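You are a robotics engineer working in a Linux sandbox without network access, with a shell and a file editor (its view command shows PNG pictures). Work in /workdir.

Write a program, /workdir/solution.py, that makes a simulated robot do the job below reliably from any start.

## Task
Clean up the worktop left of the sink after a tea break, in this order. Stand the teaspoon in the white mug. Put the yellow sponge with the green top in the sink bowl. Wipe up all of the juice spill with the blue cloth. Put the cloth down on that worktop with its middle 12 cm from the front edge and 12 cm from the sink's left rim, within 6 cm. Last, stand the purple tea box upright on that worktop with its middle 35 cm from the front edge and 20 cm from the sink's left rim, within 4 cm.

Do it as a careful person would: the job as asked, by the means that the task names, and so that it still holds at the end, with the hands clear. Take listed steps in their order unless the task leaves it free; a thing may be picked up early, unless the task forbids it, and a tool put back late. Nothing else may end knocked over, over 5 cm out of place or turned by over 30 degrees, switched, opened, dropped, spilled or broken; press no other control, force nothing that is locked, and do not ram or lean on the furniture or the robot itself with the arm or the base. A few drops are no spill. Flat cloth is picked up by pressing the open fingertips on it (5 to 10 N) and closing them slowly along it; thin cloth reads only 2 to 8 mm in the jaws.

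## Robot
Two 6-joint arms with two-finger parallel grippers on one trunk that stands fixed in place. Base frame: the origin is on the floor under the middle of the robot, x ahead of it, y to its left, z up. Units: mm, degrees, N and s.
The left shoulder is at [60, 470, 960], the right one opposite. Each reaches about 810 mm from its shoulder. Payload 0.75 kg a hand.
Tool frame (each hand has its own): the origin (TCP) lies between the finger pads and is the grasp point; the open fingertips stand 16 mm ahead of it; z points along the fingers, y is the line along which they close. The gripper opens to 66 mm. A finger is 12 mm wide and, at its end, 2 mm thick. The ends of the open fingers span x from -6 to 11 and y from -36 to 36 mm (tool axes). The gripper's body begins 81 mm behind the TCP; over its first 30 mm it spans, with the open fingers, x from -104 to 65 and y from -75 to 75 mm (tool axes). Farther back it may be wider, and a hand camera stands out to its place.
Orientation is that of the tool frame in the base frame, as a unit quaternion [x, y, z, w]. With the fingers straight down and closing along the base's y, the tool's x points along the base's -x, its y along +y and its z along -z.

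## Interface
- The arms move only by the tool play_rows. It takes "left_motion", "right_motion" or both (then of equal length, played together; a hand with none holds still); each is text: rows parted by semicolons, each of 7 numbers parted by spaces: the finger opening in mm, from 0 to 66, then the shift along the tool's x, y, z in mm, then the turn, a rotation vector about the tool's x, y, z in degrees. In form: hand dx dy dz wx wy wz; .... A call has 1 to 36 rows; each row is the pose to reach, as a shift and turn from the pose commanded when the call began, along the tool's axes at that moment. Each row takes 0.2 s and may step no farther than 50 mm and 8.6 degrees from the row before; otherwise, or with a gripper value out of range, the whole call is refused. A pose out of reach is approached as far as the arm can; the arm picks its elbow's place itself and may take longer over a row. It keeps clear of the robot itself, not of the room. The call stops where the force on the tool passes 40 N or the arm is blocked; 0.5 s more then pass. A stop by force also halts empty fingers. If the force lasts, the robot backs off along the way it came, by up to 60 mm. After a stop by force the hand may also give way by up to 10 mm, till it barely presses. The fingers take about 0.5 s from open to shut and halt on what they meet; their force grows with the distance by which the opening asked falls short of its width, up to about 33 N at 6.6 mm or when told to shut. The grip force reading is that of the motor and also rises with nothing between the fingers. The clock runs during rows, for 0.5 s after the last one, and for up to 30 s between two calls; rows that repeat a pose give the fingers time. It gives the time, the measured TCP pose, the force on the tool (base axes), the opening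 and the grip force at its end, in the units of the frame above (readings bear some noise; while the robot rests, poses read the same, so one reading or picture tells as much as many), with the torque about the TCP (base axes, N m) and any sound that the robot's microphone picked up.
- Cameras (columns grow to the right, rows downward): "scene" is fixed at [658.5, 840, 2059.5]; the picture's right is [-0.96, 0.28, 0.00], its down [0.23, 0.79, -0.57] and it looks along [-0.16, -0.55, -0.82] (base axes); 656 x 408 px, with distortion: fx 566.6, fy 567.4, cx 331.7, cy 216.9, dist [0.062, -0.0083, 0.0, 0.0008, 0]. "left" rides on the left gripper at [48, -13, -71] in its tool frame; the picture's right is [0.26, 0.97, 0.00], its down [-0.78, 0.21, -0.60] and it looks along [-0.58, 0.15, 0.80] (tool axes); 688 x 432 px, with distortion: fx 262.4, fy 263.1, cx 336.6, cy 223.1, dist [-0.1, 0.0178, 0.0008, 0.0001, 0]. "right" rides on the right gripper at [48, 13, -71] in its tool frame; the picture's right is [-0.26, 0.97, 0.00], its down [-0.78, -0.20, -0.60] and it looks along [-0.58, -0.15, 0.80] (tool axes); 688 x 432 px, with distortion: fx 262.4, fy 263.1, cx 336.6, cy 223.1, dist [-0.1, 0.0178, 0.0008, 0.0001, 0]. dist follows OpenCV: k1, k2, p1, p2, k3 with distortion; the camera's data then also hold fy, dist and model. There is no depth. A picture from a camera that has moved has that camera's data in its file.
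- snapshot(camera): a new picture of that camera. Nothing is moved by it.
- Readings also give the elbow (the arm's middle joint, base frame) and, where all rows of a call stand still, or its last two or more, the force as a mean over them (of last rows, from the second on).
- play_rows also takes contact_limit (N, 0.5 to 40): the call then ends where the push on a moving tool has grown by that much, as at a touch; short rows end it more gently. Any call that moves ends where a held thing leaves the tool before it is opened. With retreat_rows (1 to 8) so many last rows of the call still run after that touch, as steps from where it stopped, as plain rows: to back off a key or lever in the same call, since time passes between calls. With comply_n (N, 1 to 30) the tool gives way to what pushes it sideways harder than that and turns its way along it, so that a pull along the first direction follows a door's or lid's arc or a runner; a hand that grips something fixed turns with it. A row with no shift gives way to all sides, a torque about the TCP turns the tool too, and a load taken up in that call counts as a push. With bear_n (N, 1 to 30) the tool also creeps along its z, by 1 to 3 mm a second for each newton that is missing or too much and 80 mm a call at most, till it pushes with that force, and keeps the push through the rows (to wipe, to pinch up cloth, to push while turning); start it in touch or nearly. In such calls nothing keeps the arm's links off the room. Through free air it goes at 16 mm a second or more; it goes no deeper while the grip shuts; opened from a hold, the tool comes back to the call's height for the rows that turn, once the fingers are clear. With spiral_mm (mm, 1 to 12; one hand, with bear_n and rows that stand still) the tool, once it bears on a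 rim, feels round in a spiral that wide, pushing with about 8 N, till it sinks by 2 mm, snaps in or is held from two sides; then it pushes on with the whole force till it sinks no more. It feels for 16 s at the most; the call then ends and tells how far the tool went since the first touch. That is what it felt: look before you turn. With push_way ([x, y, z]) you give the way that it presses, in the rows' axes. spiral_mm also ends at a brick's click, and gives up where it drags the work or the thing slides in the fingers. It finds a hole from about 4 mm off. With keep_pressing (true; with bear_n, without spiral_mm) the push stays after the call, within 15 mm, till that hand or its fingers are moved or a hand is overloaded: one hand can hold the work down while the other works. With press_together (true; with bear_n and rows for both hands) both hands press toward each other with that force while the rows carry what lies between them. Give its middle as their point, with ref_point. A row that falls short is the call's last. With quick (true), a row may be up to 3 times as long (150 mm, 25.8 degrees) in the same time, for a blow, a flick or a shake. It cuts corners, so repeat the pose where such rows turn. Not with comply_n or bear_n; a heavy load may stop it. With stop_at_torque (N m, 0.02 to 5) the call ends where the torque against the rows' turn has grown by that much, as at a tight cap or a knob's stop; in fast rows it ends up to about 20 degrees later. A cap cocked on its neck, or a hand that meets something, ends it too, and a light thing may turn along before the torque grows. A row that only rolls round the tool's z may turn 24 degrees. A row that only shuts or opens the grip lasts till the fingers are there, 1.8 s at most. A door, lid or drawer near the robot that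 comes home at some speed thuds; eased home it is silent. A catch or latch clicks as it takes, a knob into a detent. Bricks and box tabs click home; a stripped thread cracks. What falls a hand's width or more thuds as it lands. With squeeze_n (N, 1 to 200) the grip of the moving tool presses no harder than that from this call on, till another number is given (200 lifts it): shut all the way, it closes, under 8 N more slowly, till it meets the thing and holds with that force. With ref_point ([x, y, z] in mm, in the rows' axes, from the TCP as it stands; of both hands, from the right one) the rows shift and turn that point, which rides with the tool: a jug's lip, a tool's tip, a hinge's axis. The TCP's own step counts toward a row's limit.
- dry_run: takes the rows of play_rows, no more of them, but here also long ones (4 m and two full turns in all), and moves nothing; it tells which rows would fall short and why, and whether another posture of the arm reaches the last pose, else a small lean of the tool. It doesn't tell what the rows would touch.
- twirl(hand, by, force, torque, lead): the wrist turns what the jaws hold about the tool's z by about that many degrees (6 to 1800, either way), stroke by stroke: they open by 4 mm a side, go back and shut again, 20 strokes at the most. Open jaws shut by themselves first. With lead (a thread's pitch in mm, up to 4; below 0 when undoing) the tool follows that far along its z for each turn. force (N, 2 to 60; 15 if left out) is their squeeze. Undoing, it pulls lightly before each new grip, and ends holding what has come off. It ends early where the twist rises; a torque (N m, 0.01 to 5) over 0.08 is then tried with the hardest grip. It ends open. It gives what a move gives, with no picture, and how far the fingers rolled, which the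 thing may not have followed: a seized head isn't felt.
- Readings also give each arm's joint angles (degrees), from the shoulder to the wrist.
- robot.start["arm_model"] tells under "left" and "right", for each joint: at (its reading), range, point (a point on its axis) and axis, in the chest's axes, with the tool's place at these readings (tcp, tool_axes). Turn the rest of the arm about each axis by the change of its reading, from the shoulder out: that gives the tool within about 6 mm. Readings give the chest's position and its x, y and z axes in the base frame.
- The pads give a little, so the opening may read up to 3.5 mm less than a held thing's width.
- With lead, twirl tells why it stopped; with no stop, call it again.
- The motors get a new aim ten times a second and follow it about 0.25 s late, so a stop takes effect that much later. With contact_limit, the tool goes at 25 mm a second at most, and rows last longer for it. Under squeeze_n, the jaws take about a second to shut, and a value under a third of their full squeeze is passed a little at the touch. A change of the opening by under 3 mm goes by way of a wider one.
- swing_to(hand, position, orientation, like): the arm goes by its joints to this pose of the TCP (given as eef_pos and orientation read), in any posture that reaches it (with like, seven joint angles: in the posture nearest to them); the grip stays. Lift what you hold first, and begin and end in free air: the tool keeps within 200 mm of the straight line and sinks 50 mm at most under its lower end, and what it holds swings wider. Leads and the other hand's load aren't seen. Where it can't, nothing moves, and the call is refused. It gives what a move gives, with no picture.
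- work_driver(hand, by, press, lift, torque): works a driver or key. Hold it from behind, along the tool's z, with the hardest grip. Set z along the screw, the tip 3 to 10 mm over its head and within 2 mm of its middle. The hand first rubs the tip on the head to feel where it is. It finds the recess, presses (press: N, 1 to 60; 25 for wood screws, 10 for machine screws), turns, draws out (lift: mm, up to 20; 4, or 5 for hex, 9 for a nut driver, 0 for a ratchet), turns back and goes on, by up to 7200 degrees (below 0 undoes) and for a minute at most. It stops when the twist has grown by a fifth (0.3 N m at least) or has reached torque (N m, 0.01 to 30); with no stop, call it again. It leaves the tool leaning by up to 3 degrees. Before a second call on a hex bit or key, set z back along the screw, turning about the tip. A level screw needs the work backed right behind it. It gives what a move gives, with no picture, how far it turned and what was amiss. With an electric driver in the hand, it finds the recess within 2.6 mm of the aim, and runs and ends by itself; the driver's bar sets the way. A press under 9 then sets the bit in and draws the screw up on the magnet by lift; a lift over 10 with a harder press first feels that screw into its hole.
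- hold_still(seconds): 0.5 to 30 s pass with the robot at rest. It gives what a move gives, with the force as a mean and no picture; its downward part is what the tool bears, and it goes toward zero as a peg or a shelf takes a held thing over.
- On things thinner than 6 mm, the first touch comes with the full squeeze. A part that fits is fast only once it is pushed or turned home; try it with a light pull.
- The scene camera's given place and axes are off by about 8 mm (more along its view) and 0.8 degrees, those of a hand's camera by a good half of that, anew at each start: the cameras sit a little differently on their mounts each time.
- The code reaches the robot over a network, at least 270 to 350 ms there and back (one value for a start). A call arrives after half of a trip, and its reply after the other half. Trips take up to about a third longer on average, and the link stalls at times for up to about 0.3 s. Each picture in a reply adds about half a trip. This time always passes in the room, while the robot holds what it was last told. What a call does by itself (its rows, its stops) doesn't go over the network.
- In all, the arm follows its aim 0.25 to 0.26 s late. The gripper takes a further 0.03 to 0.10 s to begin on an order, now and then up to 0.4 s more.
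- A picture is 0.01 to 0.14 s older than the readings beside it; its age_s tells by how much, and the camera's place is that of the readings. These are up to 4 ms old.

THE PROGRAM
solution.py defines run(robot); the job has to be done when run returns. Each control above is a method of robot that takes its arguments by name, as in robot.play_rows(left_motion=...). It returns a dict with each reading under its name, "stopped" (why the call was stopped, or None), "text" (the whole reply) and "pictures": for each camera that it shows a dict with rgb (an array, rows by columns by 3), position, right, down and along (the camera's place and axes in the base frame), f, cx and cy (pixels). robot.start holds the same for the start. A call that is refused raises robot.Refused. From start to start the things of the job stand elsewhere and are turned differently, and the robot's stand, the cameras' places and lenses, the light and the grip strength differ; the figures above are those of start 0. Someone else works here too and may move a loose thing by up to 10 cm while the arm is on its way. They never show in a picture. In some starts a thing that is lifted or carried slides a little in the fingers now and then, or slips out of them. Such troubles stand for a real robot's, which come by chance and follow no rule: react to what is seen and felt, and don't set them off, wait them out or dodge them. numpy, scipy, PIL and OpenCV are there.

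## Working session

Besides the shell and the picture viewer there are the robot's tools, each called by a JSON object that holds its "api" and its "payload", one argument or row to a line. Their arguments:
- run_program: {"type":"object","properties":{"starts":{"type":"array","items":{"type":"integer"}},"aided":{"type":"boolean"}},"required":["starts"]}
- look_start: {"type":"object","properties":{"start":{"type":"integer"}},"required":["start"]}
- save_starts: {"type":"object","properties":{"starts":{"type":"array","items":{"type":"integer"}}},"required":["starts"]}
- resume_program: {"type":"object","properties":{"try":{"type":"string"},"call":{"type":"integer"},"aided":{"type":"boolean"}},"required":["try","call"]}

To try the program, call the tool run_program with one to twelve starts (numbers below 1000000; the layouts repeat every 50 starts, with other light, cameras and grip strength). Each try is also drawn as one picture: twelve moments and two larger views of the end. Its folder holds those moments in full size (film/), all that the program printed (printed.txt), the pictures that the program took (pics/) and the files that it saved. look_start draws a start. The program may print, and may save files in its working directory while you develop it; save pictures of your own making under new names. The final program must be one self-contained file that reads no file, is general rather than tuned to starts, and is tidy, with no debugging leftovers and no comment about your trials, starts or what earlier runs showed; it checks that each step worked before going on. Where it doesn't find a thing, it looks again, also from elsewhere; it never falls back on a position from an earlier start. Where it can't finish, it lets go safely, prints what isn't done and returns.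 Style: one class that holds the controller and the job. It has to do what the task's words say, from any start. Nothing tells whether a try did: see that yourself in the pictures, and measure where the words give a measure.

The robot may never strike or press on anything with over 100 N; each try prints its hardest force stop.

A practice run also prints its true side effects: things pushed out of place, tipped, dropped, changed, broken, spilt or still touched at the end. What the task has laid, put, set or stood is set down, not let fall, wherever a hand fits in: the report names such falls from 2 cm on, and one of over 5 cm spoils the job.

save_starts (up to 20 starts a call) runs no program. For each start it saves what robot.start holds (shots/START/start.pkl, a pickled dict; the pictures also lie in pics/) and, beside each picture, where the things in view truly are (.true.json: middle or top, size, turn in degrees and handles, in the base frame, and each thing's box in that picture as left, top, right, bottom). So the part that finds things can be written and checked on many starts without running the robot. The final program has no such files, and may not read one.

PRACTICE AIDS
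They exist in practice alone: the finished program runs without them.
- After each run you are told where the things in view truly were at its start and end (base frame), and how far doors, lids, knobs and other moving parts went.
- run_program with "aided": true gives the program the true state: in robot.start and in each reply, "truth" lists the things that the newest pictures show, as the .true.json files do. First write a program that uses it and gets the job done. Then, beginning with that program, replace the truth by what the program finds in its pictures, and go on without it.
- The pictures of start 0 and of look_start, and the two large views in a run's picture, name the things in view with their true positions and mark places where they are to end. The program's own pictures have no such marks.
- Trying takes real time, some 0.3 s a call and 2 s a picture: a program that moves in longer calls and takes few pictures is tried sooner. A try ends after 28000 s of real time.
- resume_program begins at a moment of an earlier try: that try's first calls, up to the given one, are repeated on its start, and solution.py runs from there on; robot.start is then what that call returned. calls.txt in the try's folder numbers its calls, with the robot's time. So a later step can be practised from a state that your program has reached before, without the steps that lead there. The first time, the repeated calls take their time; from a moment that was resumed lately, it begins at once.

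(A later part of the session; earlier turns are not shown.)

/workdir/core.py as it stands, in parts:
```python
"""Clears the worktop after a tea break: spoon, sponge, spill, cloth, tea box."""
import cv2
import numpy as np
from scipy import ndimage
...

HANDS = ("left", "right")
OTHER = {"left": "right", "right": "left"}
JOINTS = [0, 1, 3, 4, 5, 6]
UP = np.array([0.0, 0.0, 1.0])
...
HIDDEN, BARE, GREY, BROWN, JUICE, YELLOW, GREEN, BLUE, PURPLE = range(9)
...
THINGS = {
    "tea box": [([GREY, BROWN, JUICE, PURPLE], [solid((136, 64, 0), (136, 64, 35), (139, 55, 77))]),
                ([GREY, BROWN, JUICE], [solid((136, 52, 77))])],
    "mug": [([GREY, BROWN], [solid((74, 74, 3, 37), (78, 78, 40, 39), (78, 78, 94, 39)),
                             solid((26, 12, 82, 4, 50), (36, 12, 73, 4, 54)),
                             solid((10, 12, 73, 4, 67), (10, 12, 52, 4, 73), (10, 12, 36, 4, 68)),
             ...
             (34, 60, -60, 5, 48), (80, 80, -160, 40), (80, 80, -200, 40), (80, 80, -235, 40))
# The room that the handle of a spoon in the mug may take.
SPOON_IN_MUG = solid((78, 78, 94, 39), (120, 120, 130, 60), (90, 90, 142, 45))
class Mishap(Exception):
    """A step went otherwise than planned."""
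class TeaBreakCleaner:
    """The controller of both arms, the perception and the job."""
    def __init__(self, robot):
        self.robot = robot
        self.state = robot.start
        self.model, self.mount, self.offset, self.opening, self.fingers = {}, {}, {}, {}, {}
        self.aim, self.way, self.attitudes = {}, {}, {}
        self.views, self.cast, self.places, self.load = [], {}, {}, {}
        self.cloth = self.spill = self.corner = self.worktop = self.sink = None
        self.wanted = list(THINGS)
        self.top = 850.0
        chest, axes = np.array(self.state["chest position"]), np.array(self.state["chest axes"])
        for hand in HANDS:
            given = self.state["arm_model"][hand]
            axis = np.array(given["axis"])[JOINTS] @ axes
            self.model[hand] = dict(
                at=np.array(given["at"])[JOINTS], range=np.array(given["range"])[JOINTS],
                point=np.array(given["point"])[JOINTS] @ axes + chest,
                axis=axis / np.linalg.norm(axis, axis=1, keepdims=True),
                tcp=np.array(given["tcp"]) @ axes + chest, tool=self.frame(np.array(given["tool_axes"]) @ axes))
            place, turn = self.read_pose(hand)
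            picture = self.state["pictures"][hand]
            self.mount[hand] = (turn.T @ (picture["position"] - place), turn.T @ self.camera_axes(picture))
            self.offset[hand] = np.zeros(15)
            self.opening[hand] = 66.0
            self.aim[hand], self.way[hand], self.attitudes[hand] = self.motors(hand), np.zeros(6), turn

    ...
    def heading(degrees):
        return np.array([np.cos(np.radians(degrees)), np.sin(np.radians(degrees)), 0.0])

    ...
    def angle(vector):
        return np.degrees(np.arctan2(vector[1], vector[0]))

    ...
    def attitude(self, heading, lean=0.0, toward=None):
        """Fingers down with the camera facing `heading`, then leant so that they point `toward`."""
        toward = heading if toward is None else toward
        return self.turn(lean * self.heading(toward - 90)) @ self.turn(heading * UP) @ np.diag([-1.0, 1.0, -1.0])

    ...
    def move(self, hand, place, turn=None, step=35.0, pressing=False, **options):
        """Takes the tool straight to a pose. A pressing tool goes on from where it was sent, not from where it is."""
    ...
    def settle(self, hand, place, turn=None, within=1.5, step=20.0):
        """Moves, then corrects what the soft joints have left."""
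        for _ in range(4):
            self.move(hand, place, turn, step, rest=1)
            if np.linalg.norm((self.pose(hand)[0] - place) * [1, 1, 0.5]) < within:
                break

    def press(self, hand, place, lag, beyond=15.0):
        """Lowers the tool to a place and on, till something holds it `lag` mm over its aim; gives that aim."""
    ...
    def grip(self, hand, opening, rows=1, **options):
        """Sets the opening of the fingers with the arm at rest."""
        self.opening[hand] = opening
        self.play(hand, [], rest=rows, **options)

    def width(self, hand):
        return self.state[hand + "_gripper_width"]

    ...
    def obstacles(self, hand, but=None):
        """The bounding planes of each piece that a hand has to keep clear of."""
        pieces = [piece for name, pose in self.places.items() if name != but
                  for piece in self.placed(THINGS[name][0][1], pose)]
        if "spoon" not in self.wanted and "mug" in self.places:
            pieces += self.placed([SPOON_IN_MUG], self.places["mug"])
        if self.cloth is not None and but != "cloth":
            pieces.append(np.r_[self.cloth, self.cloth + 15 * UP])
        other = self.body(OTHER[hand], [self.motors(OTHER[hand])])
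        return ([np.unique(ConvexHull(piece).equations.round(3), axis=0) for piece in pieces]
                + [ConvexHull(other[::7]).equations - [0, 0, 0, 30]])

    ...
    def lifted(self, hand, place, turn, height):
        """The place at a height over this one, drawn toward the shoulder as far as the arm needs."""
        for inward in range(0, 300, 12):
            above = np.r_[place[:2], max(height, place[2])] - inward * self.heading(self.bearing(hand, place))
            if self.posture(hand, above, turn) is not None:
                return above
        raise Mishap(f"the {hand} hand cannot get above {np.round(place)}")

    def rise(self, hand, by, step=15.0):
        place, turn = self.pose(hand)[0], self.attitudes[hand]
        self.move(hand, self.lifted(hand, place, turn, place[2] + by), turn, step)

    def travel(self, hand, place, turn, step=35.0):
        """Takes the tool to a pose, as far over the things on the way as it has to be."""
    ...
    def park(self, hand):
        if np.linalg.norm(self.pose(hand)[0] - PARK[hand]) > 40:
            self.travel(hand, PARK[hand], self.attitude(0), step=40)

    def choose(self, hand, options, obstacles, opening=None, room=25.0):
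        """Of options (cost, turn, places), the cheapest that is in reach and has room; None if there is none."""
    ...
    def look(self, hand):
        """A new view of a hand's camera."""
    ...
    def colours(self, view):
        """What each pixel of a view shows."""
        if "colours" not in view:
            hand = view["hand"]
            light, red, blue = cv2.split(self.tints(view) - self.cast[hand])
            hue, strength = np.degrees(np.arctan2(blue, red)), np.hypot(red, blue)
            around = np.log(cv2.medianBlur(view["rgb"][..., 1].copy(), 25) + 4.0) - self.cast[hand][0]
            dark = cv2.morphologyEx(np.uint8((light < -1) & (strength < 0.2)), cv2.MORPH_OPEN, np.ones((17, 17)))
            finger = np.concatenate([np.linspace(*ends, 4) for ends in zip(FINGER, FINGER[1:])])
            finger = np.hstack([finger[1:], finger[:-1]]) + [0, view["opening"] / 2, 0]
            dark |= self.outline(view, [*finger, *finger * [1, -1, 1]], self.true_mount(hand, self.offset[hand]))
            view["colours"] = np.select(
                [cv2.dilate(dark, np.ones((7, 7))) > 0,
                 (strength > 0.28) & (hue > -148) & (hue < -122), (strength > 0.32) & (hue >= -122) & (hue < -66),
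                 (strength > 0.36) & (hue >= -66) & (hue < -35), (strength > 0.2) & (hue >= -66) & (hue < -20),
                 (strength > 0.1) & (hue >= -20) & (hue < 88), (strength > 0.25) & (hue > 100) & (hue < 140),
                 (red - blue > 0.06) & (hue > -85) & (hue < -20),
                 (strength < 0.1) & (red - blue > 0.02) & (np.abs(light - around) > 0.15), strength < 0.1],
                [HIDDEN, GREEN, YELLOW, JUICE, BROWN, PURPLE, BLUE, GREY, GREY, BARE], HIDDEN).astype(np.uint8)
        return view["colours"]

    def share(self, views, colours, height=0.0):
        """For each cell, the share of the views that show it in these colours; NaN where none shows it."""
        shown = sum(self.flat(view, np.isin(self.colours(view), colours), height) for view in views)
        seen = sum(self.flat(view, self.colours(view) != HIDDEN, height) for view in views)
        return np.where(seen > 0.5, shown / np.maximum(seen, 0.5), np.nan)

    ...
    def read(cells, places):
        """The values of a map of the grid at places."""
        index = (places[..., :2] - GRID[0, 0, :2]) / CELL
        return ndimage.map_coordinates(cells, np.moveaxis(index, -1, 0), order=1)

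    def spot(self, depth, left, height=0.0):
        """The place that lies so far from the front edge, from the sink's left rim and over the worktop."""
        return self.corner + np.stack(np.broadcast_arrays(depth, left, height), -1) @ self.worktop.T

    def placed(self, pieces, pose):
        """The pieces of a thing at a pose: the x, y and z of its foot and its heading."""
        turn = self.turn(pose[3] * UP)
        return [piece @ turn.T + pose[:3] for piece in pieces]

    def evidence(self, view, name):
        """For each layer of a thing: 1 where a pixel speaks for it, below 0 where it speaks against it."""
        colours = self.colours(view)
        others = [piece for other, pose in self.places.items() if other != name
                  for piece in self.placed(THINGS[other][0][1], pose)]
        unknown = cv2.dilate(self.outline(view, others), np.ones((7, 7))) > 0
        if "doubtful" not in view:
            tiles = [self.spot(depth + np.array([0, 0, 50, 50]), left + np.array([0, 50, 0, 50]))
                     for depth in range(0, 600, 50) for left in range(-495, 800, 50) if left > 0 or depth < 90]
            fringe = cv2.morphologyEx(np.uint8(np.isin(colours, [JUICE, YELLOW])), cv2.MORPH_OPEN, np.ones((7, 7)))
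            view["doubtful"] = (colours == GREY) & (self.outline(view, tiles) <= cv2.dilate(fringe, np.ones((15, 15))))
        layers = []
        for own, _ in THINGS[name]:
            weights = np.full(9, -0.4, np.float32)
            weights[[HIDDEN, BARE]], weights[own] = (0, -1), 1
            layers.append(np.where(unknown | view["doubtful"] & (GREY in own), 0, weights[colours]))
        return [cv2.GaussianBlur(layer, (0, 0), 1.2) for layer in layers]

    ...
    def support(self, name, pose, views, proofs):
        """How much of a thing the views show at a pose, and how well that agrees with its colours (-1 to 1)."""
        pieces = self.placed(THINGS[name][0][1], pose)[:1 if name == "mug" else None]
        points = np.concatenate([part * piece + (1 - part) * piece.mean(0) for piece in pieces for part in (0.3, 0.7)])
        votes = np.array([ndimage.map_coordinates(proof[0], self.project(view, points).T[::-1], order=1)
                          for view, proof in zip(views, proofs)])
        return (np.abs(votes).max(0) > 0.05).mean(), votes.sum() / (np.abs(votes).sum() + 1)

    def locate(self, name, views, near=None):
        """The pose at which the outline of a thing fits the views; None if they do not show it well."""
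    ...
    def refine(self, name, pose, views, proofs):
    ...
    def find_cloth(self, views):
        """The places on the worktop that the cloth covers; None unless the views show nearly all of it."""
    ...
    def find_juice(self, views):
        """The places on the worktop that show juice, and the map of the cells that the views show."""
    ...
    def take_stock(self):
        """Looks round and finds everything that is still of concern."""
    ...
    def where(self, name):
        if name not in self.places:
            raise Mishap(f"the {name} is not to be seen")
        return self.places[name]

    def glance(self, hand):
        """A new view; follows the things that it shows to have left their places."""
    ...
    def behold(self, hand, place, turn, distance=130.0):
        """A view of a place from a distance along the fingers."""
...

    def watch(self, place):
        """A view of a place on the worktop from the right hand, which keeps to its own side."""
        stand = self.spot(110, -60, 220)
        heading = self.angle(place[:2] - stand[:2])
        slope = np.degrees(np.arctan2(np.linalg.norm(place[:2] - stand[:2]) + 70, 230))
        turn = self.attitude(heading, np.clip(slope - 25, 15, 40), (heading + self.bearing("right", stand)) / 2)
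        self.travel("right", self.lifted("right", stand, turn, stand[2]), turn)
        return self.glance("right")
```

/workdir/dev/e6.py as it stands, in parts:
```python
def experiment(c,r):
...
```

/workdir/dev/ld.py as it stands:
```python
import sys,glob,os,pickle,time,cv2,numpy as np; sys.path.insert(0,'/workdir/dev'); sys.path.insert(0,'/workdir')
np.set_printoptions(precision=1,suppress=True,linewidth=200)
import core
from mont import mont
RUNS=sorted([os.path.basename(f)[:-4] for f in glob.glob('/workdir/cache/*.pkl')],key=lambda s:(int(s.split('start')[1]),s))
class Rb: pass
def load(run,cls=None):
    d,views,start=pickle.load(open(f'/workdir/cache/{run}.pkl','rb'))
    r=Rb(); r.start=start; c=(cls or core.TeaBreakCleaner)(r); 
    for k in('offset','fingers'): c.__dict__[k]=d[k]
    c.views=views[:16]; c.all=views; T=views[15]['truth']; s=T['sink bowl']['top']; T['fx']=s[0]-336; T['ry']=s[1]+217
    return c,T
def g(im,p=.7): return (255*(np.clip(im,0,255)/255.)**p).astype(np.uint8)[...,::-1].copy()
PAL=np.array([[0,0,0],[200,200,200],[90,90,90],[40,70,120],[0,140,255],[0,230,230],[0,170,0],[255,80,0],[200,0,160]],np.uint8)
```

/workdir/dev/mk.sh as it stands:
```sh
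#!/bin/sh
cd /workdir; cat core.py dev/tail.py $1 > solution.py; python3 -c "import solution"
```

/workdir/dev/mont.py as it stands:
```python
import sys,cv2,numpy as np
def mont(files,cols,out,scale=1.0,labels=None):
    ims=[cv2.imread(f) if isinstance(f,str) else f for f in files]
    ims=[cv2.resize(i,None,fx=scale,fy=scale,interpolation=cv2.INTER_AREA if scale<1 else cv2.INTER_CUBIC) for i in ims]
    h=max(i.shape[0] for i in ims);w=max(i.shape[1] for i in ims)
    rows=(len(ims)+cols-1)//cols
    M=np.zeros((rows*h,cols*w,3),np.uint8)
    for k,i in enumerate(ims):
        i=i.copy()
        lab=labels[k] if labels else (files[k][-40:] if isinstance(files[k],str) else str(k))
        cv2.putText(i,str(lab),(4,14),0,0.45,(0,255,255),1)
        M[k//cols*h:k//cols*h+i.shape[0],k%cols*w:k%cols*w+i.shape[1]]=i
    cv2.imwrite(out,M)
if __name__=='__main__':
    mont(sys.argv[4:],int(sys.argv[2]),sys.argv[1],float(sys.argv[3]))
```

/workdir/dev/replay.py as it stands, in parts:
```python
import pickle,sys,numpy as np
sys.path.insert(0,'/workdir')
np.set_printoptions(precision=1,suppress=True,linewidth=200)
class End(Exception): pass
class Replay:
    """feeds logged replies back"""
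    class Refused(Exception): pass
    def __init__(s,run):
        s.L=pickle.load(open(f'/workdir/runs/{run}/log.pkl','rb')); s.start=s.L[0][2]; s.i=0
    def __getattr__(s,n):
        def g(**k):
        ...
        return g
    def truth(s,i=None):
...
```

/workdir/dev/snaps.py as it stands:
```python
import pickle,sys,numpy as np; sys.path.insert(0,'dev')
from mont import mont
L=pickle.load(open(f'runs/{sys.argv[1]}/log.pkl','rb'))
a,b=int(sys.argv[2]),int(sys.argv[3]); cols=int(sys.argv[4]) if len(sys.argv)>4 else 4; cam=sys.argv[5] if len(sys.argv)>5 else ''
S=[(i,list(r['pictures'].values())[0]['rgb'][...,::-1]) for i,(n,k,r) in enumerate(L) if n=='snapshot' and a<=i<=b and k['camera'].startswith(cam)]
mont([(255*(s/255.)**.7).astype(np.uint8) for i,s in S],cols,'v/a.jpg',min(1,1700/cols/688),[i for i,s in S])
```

```bash
cd /workdir && python3 - <<'E'
s=open('core.py').read()
s=s.replace('''# The room that the handle''','''# Fingers that read less than this have lost the thing.
LEAST_WIDTH = {"spoon": 1.2, "sponge": 5.0, "cloth": 1.2, "tea box": 25.0}
# The room that the handle''')
s=s.replace('''HANDS = ("left", "right")
''','''# Where things are to end: mm from the front edge and from the sink's left rim.
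CLOTH_GOAL, BOX_GOAL = (120, 120), (350, 200)

HANDS = ("left", "right")
''',1)
s+='''
    # ------------------------------------------------------------------ handling

    def holds(self, hand):
        return self.width(hand) > LEAST_WIDTH[self.load[hand]["name"]]

    def take(self, hand, name, points, foot):
        """Notes what the shut fingers hold and where it came from."""
        place, turn = self.pose(hand)
        self.load[hand] = dict(name=name, points=(points - place) @ turn, foot=(foot - place) @ turn,
                               turn=turn, home=foot)
        if not self.holds(hand):
            raise Mishap(f"the fingers have missed the {name}")
        self.places.pop(name, None)

    def let_go(self, hand, opening=66.0):
        self.load.pop(hand, None)
        self.grip(hand, opening, 2, squeeze_n=200)

    def grasps(self, name, pose):
        """Ways to grip a thing, as (cost, turn, places)."""
        options = []
        if name == "spoon":
            for along, lean, side, skew in product((90, 78), range(-40, 50, 10), range(-30, 31, 10), (0, -10, 10)):
                turn = self.turn(side * self.heading(pose[3])) @ self.attitude(pose[3] + 180 + skew, -lean)
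                place = pose[:3] - along * self.heading(pose[3]) - turn @ [3, 0, 16] + 0.1 * abs(side) * UP
                cost = 0.1 * abs(lean - 10) + 0.015 * side ** 2 + 0.4 * abs(skew) + 0.6 * (90 - along)
                options.append((cost, turn, [place, place + 25 * UP]))
        elif name == "sponge":
            for flip, lean, side in product((0, 180), range(-40, 41, 5), (0, -5, 5)):
                turn = self.turn(side * self.heading(pose[3])) @ self.attitude(pose[3] + flip, lean)
                place = pose[:3] + 10 * UP - turn @ [3, 0, 16]
                options.append((0.005 * lean ** 2 + 0.6 * abs(side), turn, [place, place + 40 * UP]))
        else:
            for flip, lean in product((0, 180), (25, 30, 35, 40)):
                turn, place = self.attitude(pose[3] + flip, lean), pose[:3] + 72 * UP
                options.append((0.3 * abs(lean - 35), turn, [place, place + 40 * UP]))
        return options

    def plan_grasp(self, hand, name):
        return self.choose(hand, self.grasps(name, self.where(name)), self.obstacles(hand, name),
                           30 if name == "spoon" else 66, room=15)

    def pick(self, hand, name):
        """Comes nearer to a thing look by look, grips it and lifts it."""
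        opening, squeeze, hover = {"spoon": (30, 200, 25), "sponge": (66, 8, 36), "tea box": (66, 12, 36)}[name]

        def planned():
            grasp = self.plan_grasp(hand, name)
            if grasp is None:
                raise Mishap(f"the {hand} hand cannot get at the {name}")
            return grasp[1], grasp[2][0]

        for _ in range(4):
            (turn, place), before = planned(), self.where(name)
            middle = np.concatenate(self.placed(THINGS[name][-1][1], before)).mean(0)
            found = self.locate(name, [self.behold(hand, middle, turn, 115)], before)
            if found is None:
                found = self.locate(name, self.look_round(hand, middle), before)
            if found is None:
                raise Mishap(f"the {name} has left its place")
            self.places[name] = found
            if np.linalg.norm(found[:2] - before[:2]) > 25:
                continue
            turn, place = planned()
            self.opening[hand] = opening
            self.travel(hand, place + hover * UP, turn, step=25)
            self.settle(hand, place + hover * UP)
            view = self.glance(hand)
            proofs = [self.evidence(view, name)]
            closer = self.refine(name, found, [view], proofs)
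            shown, agreement = self.support(name, closer, [view], proofs)
            shift = self.placed([(place - found[:3]) @ self.turn(found[3] * UP)], closer)[0] - place
            note(name, 'found', found, 'closer', closer - found, shown, agreement, 'shift', shift)
            if agreement > 0.5 and np.linalg.norm(shift) < 9 and abs(closer[3] - found[3]) < 8:
                break
            self.rise(hand, 40)
            self.opening[hand] = 66.0
        else:
            raise Mishap(f"the {name} does not stay in its place")
        if np.linalg.norm(shift) > 1.5:
            place = place + shift
            self.settle(hand, place + hover * UP)
        if name == "spoon":
            self.press(hand, place, 4, beyond=8)
        else:
            self.move(hand, place, step=8, rest=1)
        self.grip(hand, 0.0, 2 if name == "spoon" else 5, squeeze_n=squeeze)
        note(name, 'gripped', self.pose(hand)[0] - place, self.width(hand))
        self.take(hand, name, np.concatenate(self.placed(THINGS[name][0][1], closer)), closer[:3])
        self.rise(hand, 35, step=10)

    def look_round(self, hand, place):
        """Views of a place and its surroundings from three sides."""
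        bearing = self.bearing(hand, place)
        return [self.behold(hand, place, self.attitude(bearing + by, 25, bearing), 200) for by in (-50, 0, 50)]

    def set_down(self, hand, goal, tilts=(0,), slack=0.0, walls=()):
        """Carries the load to a place, lowers it till it bears and leaves it there."""
        load, bearing = self.load[hand], self.bearing(hand, goal)
        shifts = [0 * UP] + [part * slack * self.heading(way) for way in range(0, 360, 45) for part in (0.5, 1) if slack]
        facing = self.angle(load["turn"][:, 1]) - 90
        options = []
        for spin, tilt, shift in product(range(-165, 166, 15), tilts, shifts):
            turn = (self.turn(tilt * self.heading(bearing - 90)) @ self.turn((bearing + spin - facing) * UP)
                    @ load["turn"])
            place = goal + shift - turn @ load["foot"]
            cost = 0.02 * abs(spin) + 0.3 * abs(tilt) + 0.4 * np.linalg.norm(shift)
            options.append((cost, turn, [place + 35 * UP, place - 20 * UP, place]))
        choice = self.choose(hand, options, self.obstacles(hand) + list(walls))
        if choice is None:
            raise Mishap(f"there is no room to set the {load['name']} down")
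        _, turn, (above, _, place) = choice
        self.travel(hand, above, turn, step=25)
        self.glance(hand)
        self.settle(hand, place + 15 * UP, within=4, step=10)
        aim = self.press(hand, place, 5, beyond=10)
        note('set down', load['name'], choice[0], place, aim, self.pose(hand)[0], self.width(hand))
        self.let_go(hand)
        if load["name"] == "cloth":
            self.move(hand, self.pose(hand)[0] - 30 * turn[:, 2] + 10 * UP, step=10)
        self.rise(hand, self.top + (130 if load["name"] == "tea box" else 80) - self.pose(hand)[0][2])

    def recover(self):
        """Puts back what the hands still hold, and raises them."""
        for hand in HANDS:
            try:
                if hand in self.load and self.holds(hand):
                    self.rise(hand, 35)
                    self.set_down(hand, self.load[hand]["home"], (0, 10, 20), slack=40)
                self.let_go(hand)
                self.rise(hand, self.top + 170 - self.pose(hand)[0][2])
            except (Mishap, self.robot.Refused) as error:
                print("while clearing the hands:", error)

    # ----------------------------------------------------------------------- job

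    def stand_spoon(self):
        hand = "left"
        self.where("mug")
        self.park("right")
        self.pick(hand, "spoon")
        self.look(hand)
        bowl = (self.load[hand]["foot"] + 7 * self.load[hand]["turn"][2]) * [1, 0, 1]
        way = (bowl - [3, 0, 9]) / np.linalg.norm(bowl - [3, 0, 9])
        for _ in range(3):
            mug = self.where("mug")
            bearing = self.bearing(hand, mug)
            turn = self.attitude(bearing, min(72 - np.degrees(np.arctan2(way[2], way[0])), 100))
            place = mug[:3] - 12 * self.heading(bearing) + 12 * UP - turn @ (bowl + 23 * way)
            self.travel(hand, place + 110 * UP, turn, step=30)
            self.settle(hand, place + 100 * UP, within=2.5)
            self.look(hand)
            self.watch(mug)
            if self.where("mug") is mug:
                break
        self.move(hand, place, step=12, rest=1)
        self.look(hand), self.look("right")
        self.let_go(hand, 30.0)
        self.move(hand, place - 45 * turn[:, 2] + 10 * UP, step=15)
        self.opening[hand] = 66.0
        self.rise(hand, 60, step=25)
        self.wanted.remove("spoon")
        self.look("right")
        self.behold(hand, mug[:3] + 110 * UP, self.attitude(bearing, 30))

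    def sink_sponge(self):
        self.park("left")
        if self.plan_grasp("right", "sponge") is None:
            self.park("right")
            self.pick("left", "sponge")
            self.set_down("left", self.spot(90, 70), slack=30)
            raise Mishap("the sponge had to be brought nearer to the sink")
        self.pick("right", "sponge")
        self.rise("right", 30)
        goal = self.spot(self.sink + 165, -190, -138)
        walls = [self.spot(*np.meshgrid(depths, lefts, (-200, 0))).reshape(-1, 3)
                 for depths, lefts in (((0, self.sink + 40), (-600, 0)), ((0, 600), (-55, 0)))]
        self.walls = [ConvexHull(wall).equations for wall in walls]
        self.set_down("right", goal, (0, 6, 12, 18), slack=30)
        bearing = self.bearing("right", goal)
        view = self.behold("right", goal, self.attitude(bearing, 20), 230)
        if self.locate("sponge", [view], np.r_[goal, 0]) is None:
            raise Mishap("the sponge is not to be seen in the sink")
        self.wanted.remove("sponge")

    def pinch_cloth(self, hand):
        """Presses the open fingertips on the cloth's middle, closes them along it and lifts it."""
        for _ in range(3):
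            if self.cloth is None:
                raise Mishap("the cloth is not to be seen")
            middle = self.cloth.mean(0)
            bearing = self.bearing(hand, middle)
            options = []
            for inward, spin in product(range(0, 81, 10), (-5, -20, 10)):
                turn = self.attitude(bearing + spin, 45)
                place = middle - inward * self.heading(bearing) + 8 * UP - turn @ [8, 0, 16]
                options.append((0.3 * inward + 0.1 * abs(spin), turn, [place + 30 * UP, place - 25 * UP, place]))
            choice = self.choose(hand, options, self.obstacles(hand, "cloth"), 66, room=15)
            if choice is None:
                raise Mishap(f"the {hand} hand cannot get at the cloth")
            _, turn, (above, _, place) = choice
            self.cloth = self.find_cloth([self.behold(hand, middle + 30 * self.heading(bearing), self.attitude(bearing, 40), 170)])
            if self.cloth is not None and np.linalg.norm(self.cloth.mean(0) - middle) < 20:
                break
        self.travel(hand, above, turn, step=25)
        self.look(hand)
        aim = self.press(hand, place - 8 * UP, 16)
        note('cloth', middle, place, aim, self.pose(hand)[0])
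        for opening in (55.0, 44.0, 33.0, 22.0, 11.0, 0.0):
            self.grip(hand, opening, squeeze_n=200)
        note('cloth width', self.width(hand))
        self.take(hand, "cloth", 0.85 * self.cloth[::9] + 0.15 * middle, middle)
        self.cloth = None
        self.rise(hand, 55)

    def wipe_spill(self):
        hand = "left"
        self.park("right")
        self.pinch_cloth(hand)
        for _ in range(4):
            middle = self.spill.mean(0)
            bearing = self.bearing(hand, middle)
            options = []
            for spin, lean, margin in product(range(-60, 61, 15), (47, 41), (35, 20, 5)):
                turn = self.attitude(bearing + spin, lean)
                axes = self.turn((bearing + spin) * UP)
                (near, right, _), (far, left, _) = np.percentile((self.spill - middle) @ axes, (0, 100), axis=0)
                lanes = (near + far) / 2 + np.array([0, 0, -0.25, -0.25, 0.25, 0.25]) * (far - near)
                ends = np.array([right - margin, left + margin])[[0, 1, 1, 0, 0, 1]]
                places = middle + np.c_[lanes, ends, np.full(6, 5)] @ axes.T - turn @ [8, 0, 16]
                options.append((0.05 * abs(spin) + 0.3 * (47 - lean) + 0.3 * (35 - margin), turn, places))
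            choice = self.choose(hand, options, self.obstacles(hand), room=15)
            if choice is None:
                raise Mishap("the cloth cannot get at the spill")
            _, turn, places = choice
            self.travel(hand, self.lifted(hand, places[0], turn, places[0][2] + 50), turn, step=25)
            deeper = self.press(hand, places[0] - 5 * UP, 10) - places[0]
            note('wipe', choice[0], deeper)
            for place in places[1:]:
                self.move(hand, place + deeper, step=12, pressing=True)
            self.rise(hand, 50)
            self.travel(hand, self.pose(hand)[0] - 170 * self.heading(bearing) + 90 * UP, turn, step=25)
            self.spill, seen = self.find_juice([self.watch(middle)])
            note('juice left', len(self.spill))
            self.park("right")
            if len(self.spill) < 3:
                return
        raise Mishap("some juice is left")

    def lay_cloth(self):
        hand, goal = "left", self.spot(*CLOTH_GOAL)
        if hand not in self.load:
            self.pinch_cloth(hand)
        self.set_down(hand, goal, (0, -15, -30), slack=30)
        self.cloth = self.find_cloth(self.look_round(hand, goal))
        note('cloth at', self.cloth.mean(0) - goal)
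        if self.cloth is None or np.linalg.norm(self.cloth.mean(0) - goal) > 45:
            raise Mishap("the cloth does not lie at its place")

    def stand_box(self):
        hand, goal = "left", self.spot(*BOX_GOAL)
        self.pick(hand, "tea box")
        self.set_down(hand, goal, slack=16)
        view = self.behold(hand, goal + 77 * UP, self.attitude(self.bearing(hand, goal), 40))
        pose = self.locate("tea box", [view], np.r_[goal, 0])
        note('box at', pose, goal)
        if pose is None or np.linalg.norm(pose[:3] - goal) > 28:
            raise Mishap("the tea box does not stand at its place")
        self.places["tea box"] = pose

    def run(self):
        steps = {"stand the teaspoon in the mug": self.stand_spoon, "put the sponge in the sink": self.sink_sponge,
                 "wipe up the juice": self.wipe_spill, "put the cloth down": self.lay_cloth,
                 "stand the tea box at its place": self.stand_box}
        undone, known = [], False
        for words, step in steps.items():
            for _ in range(ATTEMPTS):
                try:
                    if not known:
                        self.take_stock()
                    known = True
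                    step()
                    break
                except (Mishap, self.robot.Refused) as error:
                    print(f"{words}: {error}")
                    known = False
                    self.recover()
            else:
                undone.append(words)
        for hand in HANDS:
            self.park(hand)
        print("Not done: " + "; ".join(undone) if undone else "The job is done.")


def run(robot):
    TeaBreakCleaner(robot).run()
'''
s=s.replace('import cv2\n','from itertools import product\n\nimport cv2\n',1)
s=s.replace('CLOTH_GOAL, BOX_GOAL = (120, 120), (350, 200)\n','CLOTH_GOAL, BOX_GOAL = (120, 120), (350, 200)\nATTEMPTS = 2\n')
s=s.replace("        self.wanted = list(THINGS)\n","        self.wanted, self.walls = list(THINGS), []\n")
s=s.replace("+ [ConvexHull(other[::7]).equations - [0, 0, 0, 30]])","+ [ConvexHull(other[::7]).equations - [0, 0, 0, 30]] + self.walls)")
s=s.replace(", slack=0.0, walls=()):",", slack=0.0):").replace("self.obstacles(hand) + list(walls))","self.obstacles(hand))")
s=s.replace('''        self.set_down("right", goal, (0, 6, 12, 18), slack=30)
''','''        self.set_down("right", goal, (0, 6, 12, 18), slack=30)
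        self.walls = []
''')
# only the first and last place of an option count for room
open('core.py','w').write(s)
E
cat > dev/tail.py <<'E'


import pickle, time, traceback
np.set_printoptions(precision=1,suppress=True,linewidth=200)
NOTES=[]
def note(*a):
    NOTES.append(str(len(LOG)-1)+' '+' '.join('%.2f'%x if isinstance(x,(float,np.floating)) else str(x) for x in a))
class Logged:
    def __init__(s,robot):
        global LOG
        s.r=robot; s.start=robot.start; s.Refused=robot.Refused; LOG=s.log=[('start',{},robot.start)]; s.truth={}; s.take(robot.start)
    def take(s,r):
        for t in r.get('truth') or []: s.truth[t['name']]=t
    def __getattr__(s,n):
        f=getattr(s.r,n)
        def g(**k):
            r=f(**k); s.log.append((n,k,r)); s.take(r)
            if n!='snapshot':
                extra=[l[:200] for l in r['text'].split('\n') if not l.startswith(('time_s','left_','right_','chest')) and 'joints allow' not in l]
                if extra: note('t',r['time_s'],extra)
            return r
        return g
def run(robot):
    r=Logged(robot); c=TeaBreakCleaner(r)
    try: experiment(c,r) if 'experiment' in globals() else c.run()
    except Exception: note(traceback.format_exc()); print('CRASH',traceback.format_exc()[-300:])
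    finally:
        pickle.dump(r.log,open('log.pkl','wb')); open('notes.txt','w').write('\n'.join(NOTES)+'\n')
        pickle.dump({k:v for k,v in c.__dict__.items() if k not in('robot','views','state')},open('ctl.pkl','wb'))
E
dev/mk.sh
```

```text
(no output)
```

{"api": "run_program", "payload": {
  "starts": [0],
  "aided": true
}}

```text
start 0: the program ran to its end; ended at 248 s after 124 calls; force stops 0; side effects: none; picture: runs/013_start0/film.png
truly, at the start (base frame, mm): teaspoon middle [510.0, 293.0, 857.0], turned -106.0 degrees; mug white top [532.0, 424.0, 857.0], turned 177.0 degrees; sponge middle [367.0, 27.0, 866.0]; sink bowl top [676.0, -267.0, 712.0], turned -90.0 degrees; blue cloth middle [394.0, -153.0, 856.0], its own corners [[345.0, -40.0, 851.0], [347.0, -58.0, 860.0], [361.0, -43.0, 857.0], [359.0, -48.0, 855.0]], 27% lying open; tea box middle [386.0, 227.0, 889.0], turned 94.0 degrees; mug middle [514.0, 425.0, 897.0], turned 177.0 degrees
truly, at the end (base frame, mm): teaspoon middle [550.0, 427.0, 919.0], turned 172.0 degrees; mug white top [532.0, 424.0, 857.0], turned 177.0 degrees; sponge middle [626.0, -260.0, 724.0]; sink bowl top [676.0, -267.0, 712.0], turned -90.0 degrees; blue cloth middle [460.0, 64.0, 865.0], its own corners [[390.0, -29.0, 882.0], [377.0, 5.0, 889.0], [362.0, 9.0, 877.0], [370.0, 10.0, 877.0]], 25% lying open; tea box middle [386.0, 227.0, 889.0], turned 94.0 degrees; mug middle [515.0, 425.0, 897.0], turned 177.0 degrees
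truly, parts that move: tap lever turns from 0 (shut) to 24 (open) degrees: -0 at the start, -0 to -0 on the way, -0 at the end; tap spout turns from 0 (shut) to 100 (open) degrees: 0 at the start, 0 to 0 on the way, 0 at the end
CRASH                                          ~~~~~^^
  File "solution.py", line 1054, in run
    step()
    ~~~~^^
  File "solution.py", line 1028, in lay_cloth
    note('cloth at', self.cloth.mean(0) - goal)
                     ^^^^^^^^^^^^^^^
AttributeError: 'NoneType' object has no attribute 'mean'
```

```bash
cd /workdir && wc -l core.py && cat runs/013_start0/notes.txt | cut -c1-260; python3 dev/snaps.py 013_start0 34 200 5
```

```text
1068 core.py
39 spoon found [491.  251.5 850.  253. ] closer [-0.4  2.2  0.   0. ] 0.69 0.99 shift [-0.4  2.2  0. ]
44 spoon gripped [ 0.6 -0.2  4.2] 7.80
66 sponge found [362.4  25.9 850.   75. ] closer [-2.2 -0.4  0.   0.5] 1.00 0.99 shift [-2.2 -0.4  0. ]
72 sponge gripped [-1.1 -3.  -4.2] 49.70
81 set down sponge 1.80 [ 610.2 -239.9  733.7] [ 610.2 -239.9  724.1] [ 612.5 -238.5  729.4] 48.10
92 cloth [ 392.5 -150.7  850. ] [ 390.3 -145.5  875. ] [ 390.3 -145.5  860.5] [ 393.3 -150.   876.1]
98 cloth width 9.90
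101 wipe 0.00 [ 0.  0. -5.]
110 juice left 0
115 set down cloth 1.50 [450.2  71.5 875.7] [450.2  71.5 875.7] [451.8  70.2 882.1] 9.50
124 Traceback (most recent call last):
  File "solution.py", line 1093, in run
    try: experiment(c,r) if 'experiment' in globals() else c.run()
                                                           ~~~~~^^
  File "solution.py", line 1054, in run
    step()
    ~~~~^^
  File "solution.py", line 1028, in lay_cloth
    note('cloth at', self.cloth.mean(0) - goal)
                     ^^^^^^^^^^^^^^^
AttributeError: 'NoneType' object has no attribute 'mean'
```

View /workdir/v/a.jpg

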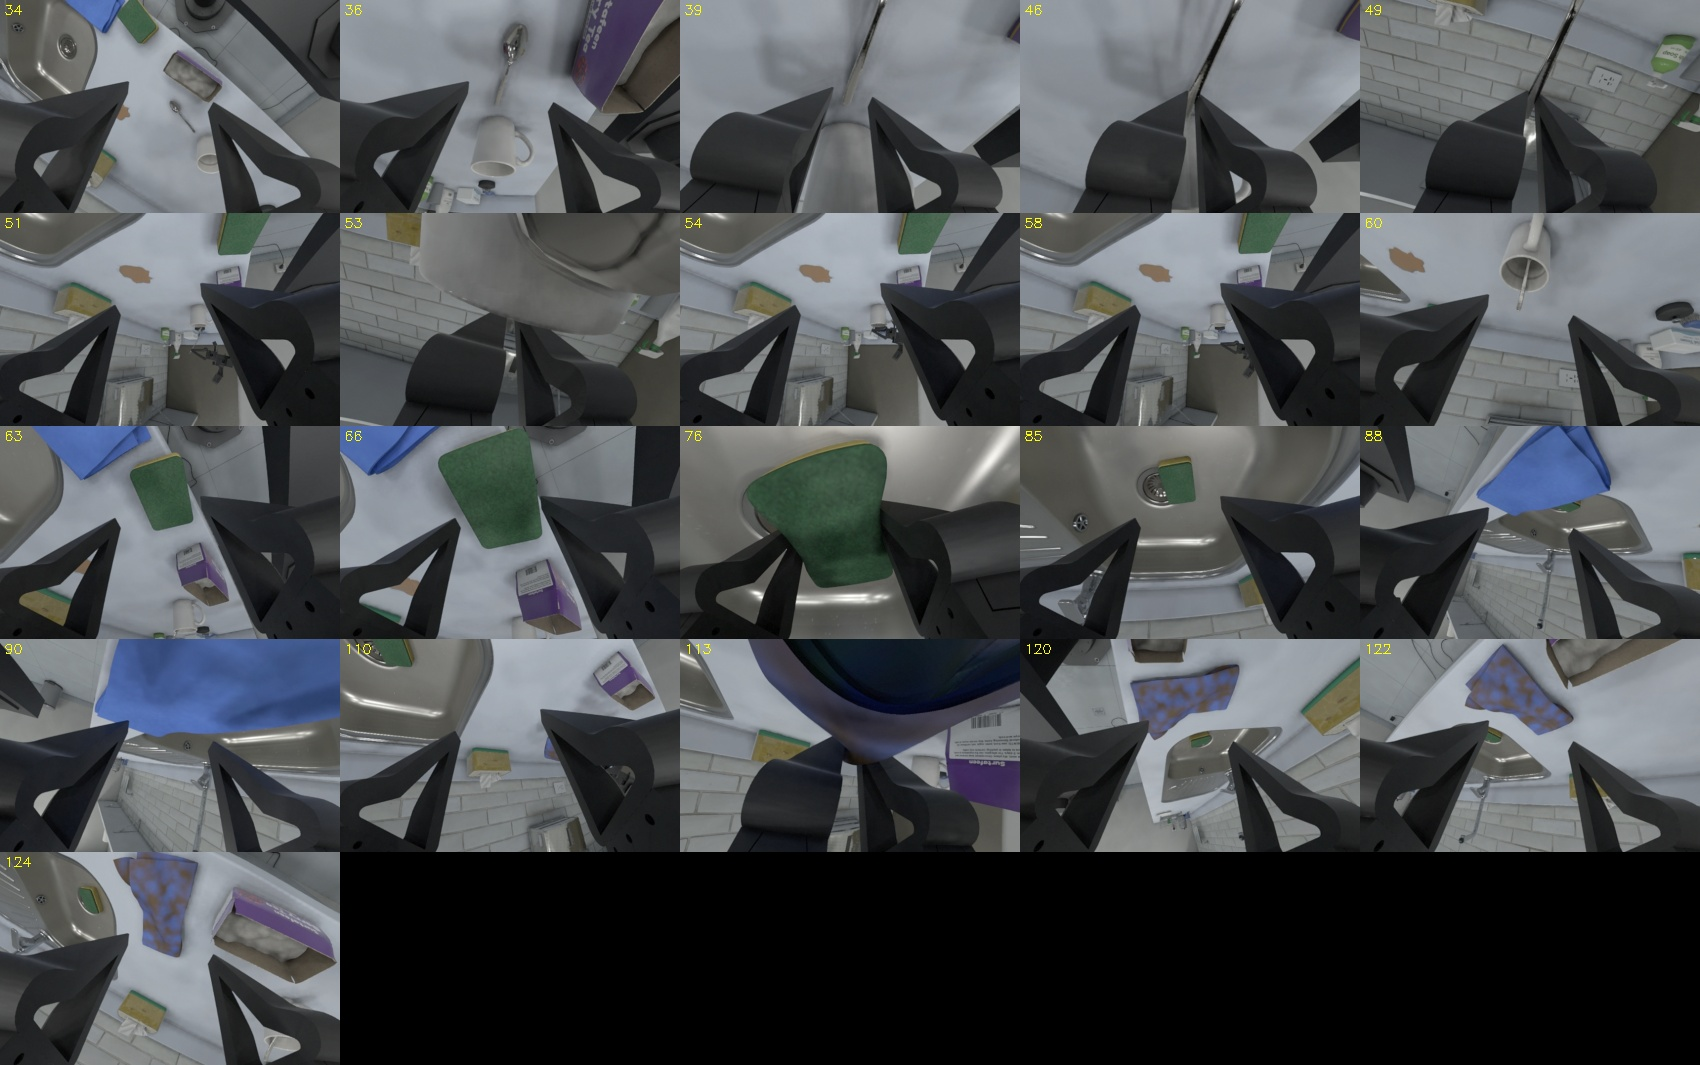

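```bash
cd /workdir && cat >> dev/ld.py <<'E'
from replay import Replay
def rload(run):
    """controller of a full run (end state) and a view getter"""
    r=Replay(run); c=core.TeaBreakCleaner(r); c.__dict__.update(pickle.load(open(f'/workdir/runs/{run}/ctl.pkl','rb')))
    def at(i):
        j=i
        while r.L[j][0]=='snapshot': j-=1
        c.state=r.L[j][2]; r.i=i-1; return c.look(r.L[i][1]['camera'])
    c.at=at; return c,r
core.note=lambda *a: print(*a)
E
cat > dev/lab.py <<'E'
from ld import *
c,r=rload(sys.argv[1]); V=[c.at(int(i)) for i in sys.argv[2:]]
mont([g(v['rgb']) for v in V]+[PAL[c.colours(v)] for v in V],len(V),'v/a.jpg',min(1,1700/688/len(V)))
E
python3 dev/lab.py 013_start0 60 110 124
```

```text
(no output)
```

View /workdir/v/a.jpg

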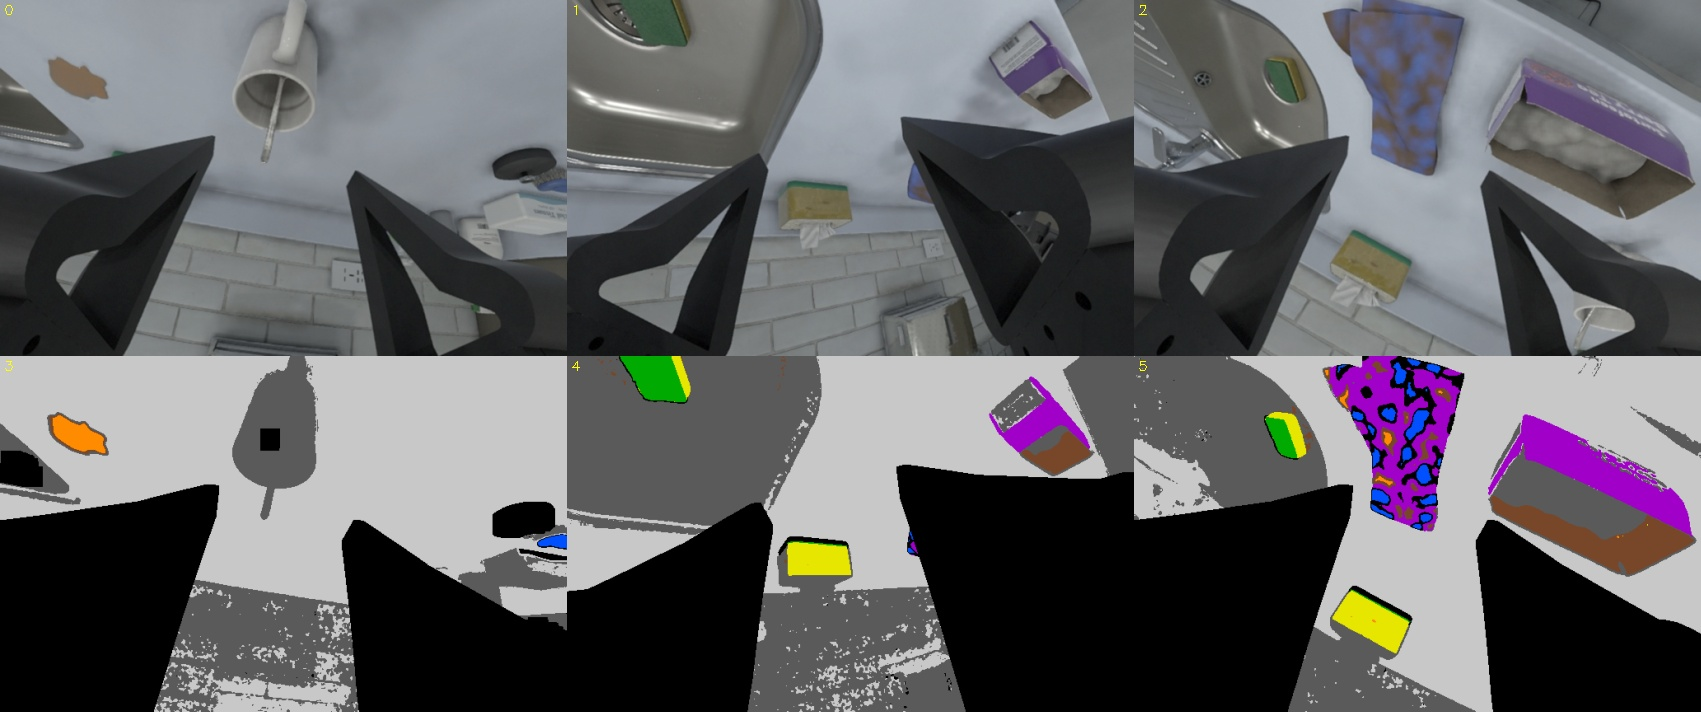

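```bash
cd /workdir && cat > dev/ed.py <<'E'
s=open('/workdir/core.py').read()
def rep(a,b,n=1):
    global s
    assert s.count(a)>=1,('missing',a)
    assert n==0 or s.count(a)==n,('count',s.count(a),a)
    s=s.replace(a,b)
def between(a,b,new):
    global s
    i=s.index(a); j=s.index(b,i) if b else len(s); s=s[:i]+new+s[j:]
def save(): open('/workdir/core.py','w').write(s)
E
python3 - <<'E'
import sys; sys.path.insert(0,'dev')
from ed import *
between('            view["colours"] = np.select(','    def share(','''            colours = np.select(
                [cv2.dilate(dark, np.ones((7, 7))) > 0,
                 (strength > 0.28) & (hue > -148) & (hue < -122), (strength > 0.32) & (hue >= -122) & (hue < -66),
                 (strength > 0.36) & (hue >= -66) & (hue < -35), (strength > 0.2) & (hue >= -66) & (hue < -20),
                 (strength > 0.1) & (hue >= -20) & (hue < 85), (strength > 0.2) & (hue >= 85) & (hue < 140),
                 (red - blue > 0.06) & (hue > -85) & (hue < -20),
                 (strength < 0.1) & (red - blue > 0.02) & (np.abs(light - around) > 0.15), strength < 0.1],
                [HIDDEN, GREEN, YELLOW, JUICE, BROWN, PURPLE, BLUE, GREY, GREY, BARE], HIDDEN).astype(np.uint8)
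            # Juice blotches the cloth purple and brown.
            near_blue = cv2.GaussianBlur(np.float32(colours == BLUE), (0, 0), 14) > 0.04
            colours[near_blue & np.isin(colours, [PURPLE, BROWN, JUICE])] = BLUE
            view["colours"] = colours
        return view["colours"]

''')
rep("weights[[HIDDEN, BARE]], weights[own] = (0, -1), 1","weights[[HIDDEN, BLUE, BARE]], weights[own] = (0, 0, -1), 1")
between('    def watch(','    # ------------------------------------------------------------------ handling','''    def watch(self, place, stand):
        """A view of a place from the right hand, which stays clear of the left one."""
        heading = self.angle(place - stand)
        slope = np.degrees(np.arctan2(np.linalg.norm((place - stand)[:2]) + 80, stand[2] - place[2] + 15))
        turn = self.attitude(heading, min(slope - 12, 58))
        self.travel("right", self.lifted("right", stand, turn, stand[2]), turn)
        return self.glance("right")

''')
rep("            self.watch(mug)\n","            self.watch(mug[:3] + 60 * UP, self.spot(190, 0, 210))\n")
rep('''            self.spill, seen = self.find_juice([self.watch(middle)])
            note('juice left', len(self.spill))
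''','''            views = [self.watch(middle, self.spot(*stand)) for stand in ((120, -70, 220), (250, -80, 190))]
            left, seen = self.find_juice(views)
            note('juice left', len(left), 'seen', (self.read(seen, self.spill) > 0.6).mean())
            self.spill = left
''')
rep("self.spot(self.sink + 165, -190, -138)","self.spot(self.sink + 155, -160, -138)")
rep("        note('cloth at', self.cloth.mean(0) - goal)\n","        note('cloth at', self.cloth is None or self.cloth.mean(0) - goal)\n")
save()
E
cat > dev/t11.py <<'E'
from ld import *
c,r=rload('013_start0'); k=c.find_cloth([c.at(i) for i in(120,122,124)]); print(k.mean(0),len(k)*16,r.truth(124)['blue cloth'])
E
python3 dev/t11.py; dev/mk.sh
```

```text
[450.1  59.3 850. ] 22256 {'name': 'blue cloth', 'centre': [460.0, 64.0, 865.0], 'corners': [[563.0, 41.0, 858.0], [543.0, 139.0, 852.0], [354.0, 93.0, 852.0], [390.0, -29.0, 882.0]], 'top_z': 891.0, 'own_corners': [[390.0, -29.0, 882.0], [377.0, 5.0, 889.0], [362.0, 9.0, 877.0], [370.0, 10.0, 877.0]], 'lies_open': 0.25}
```

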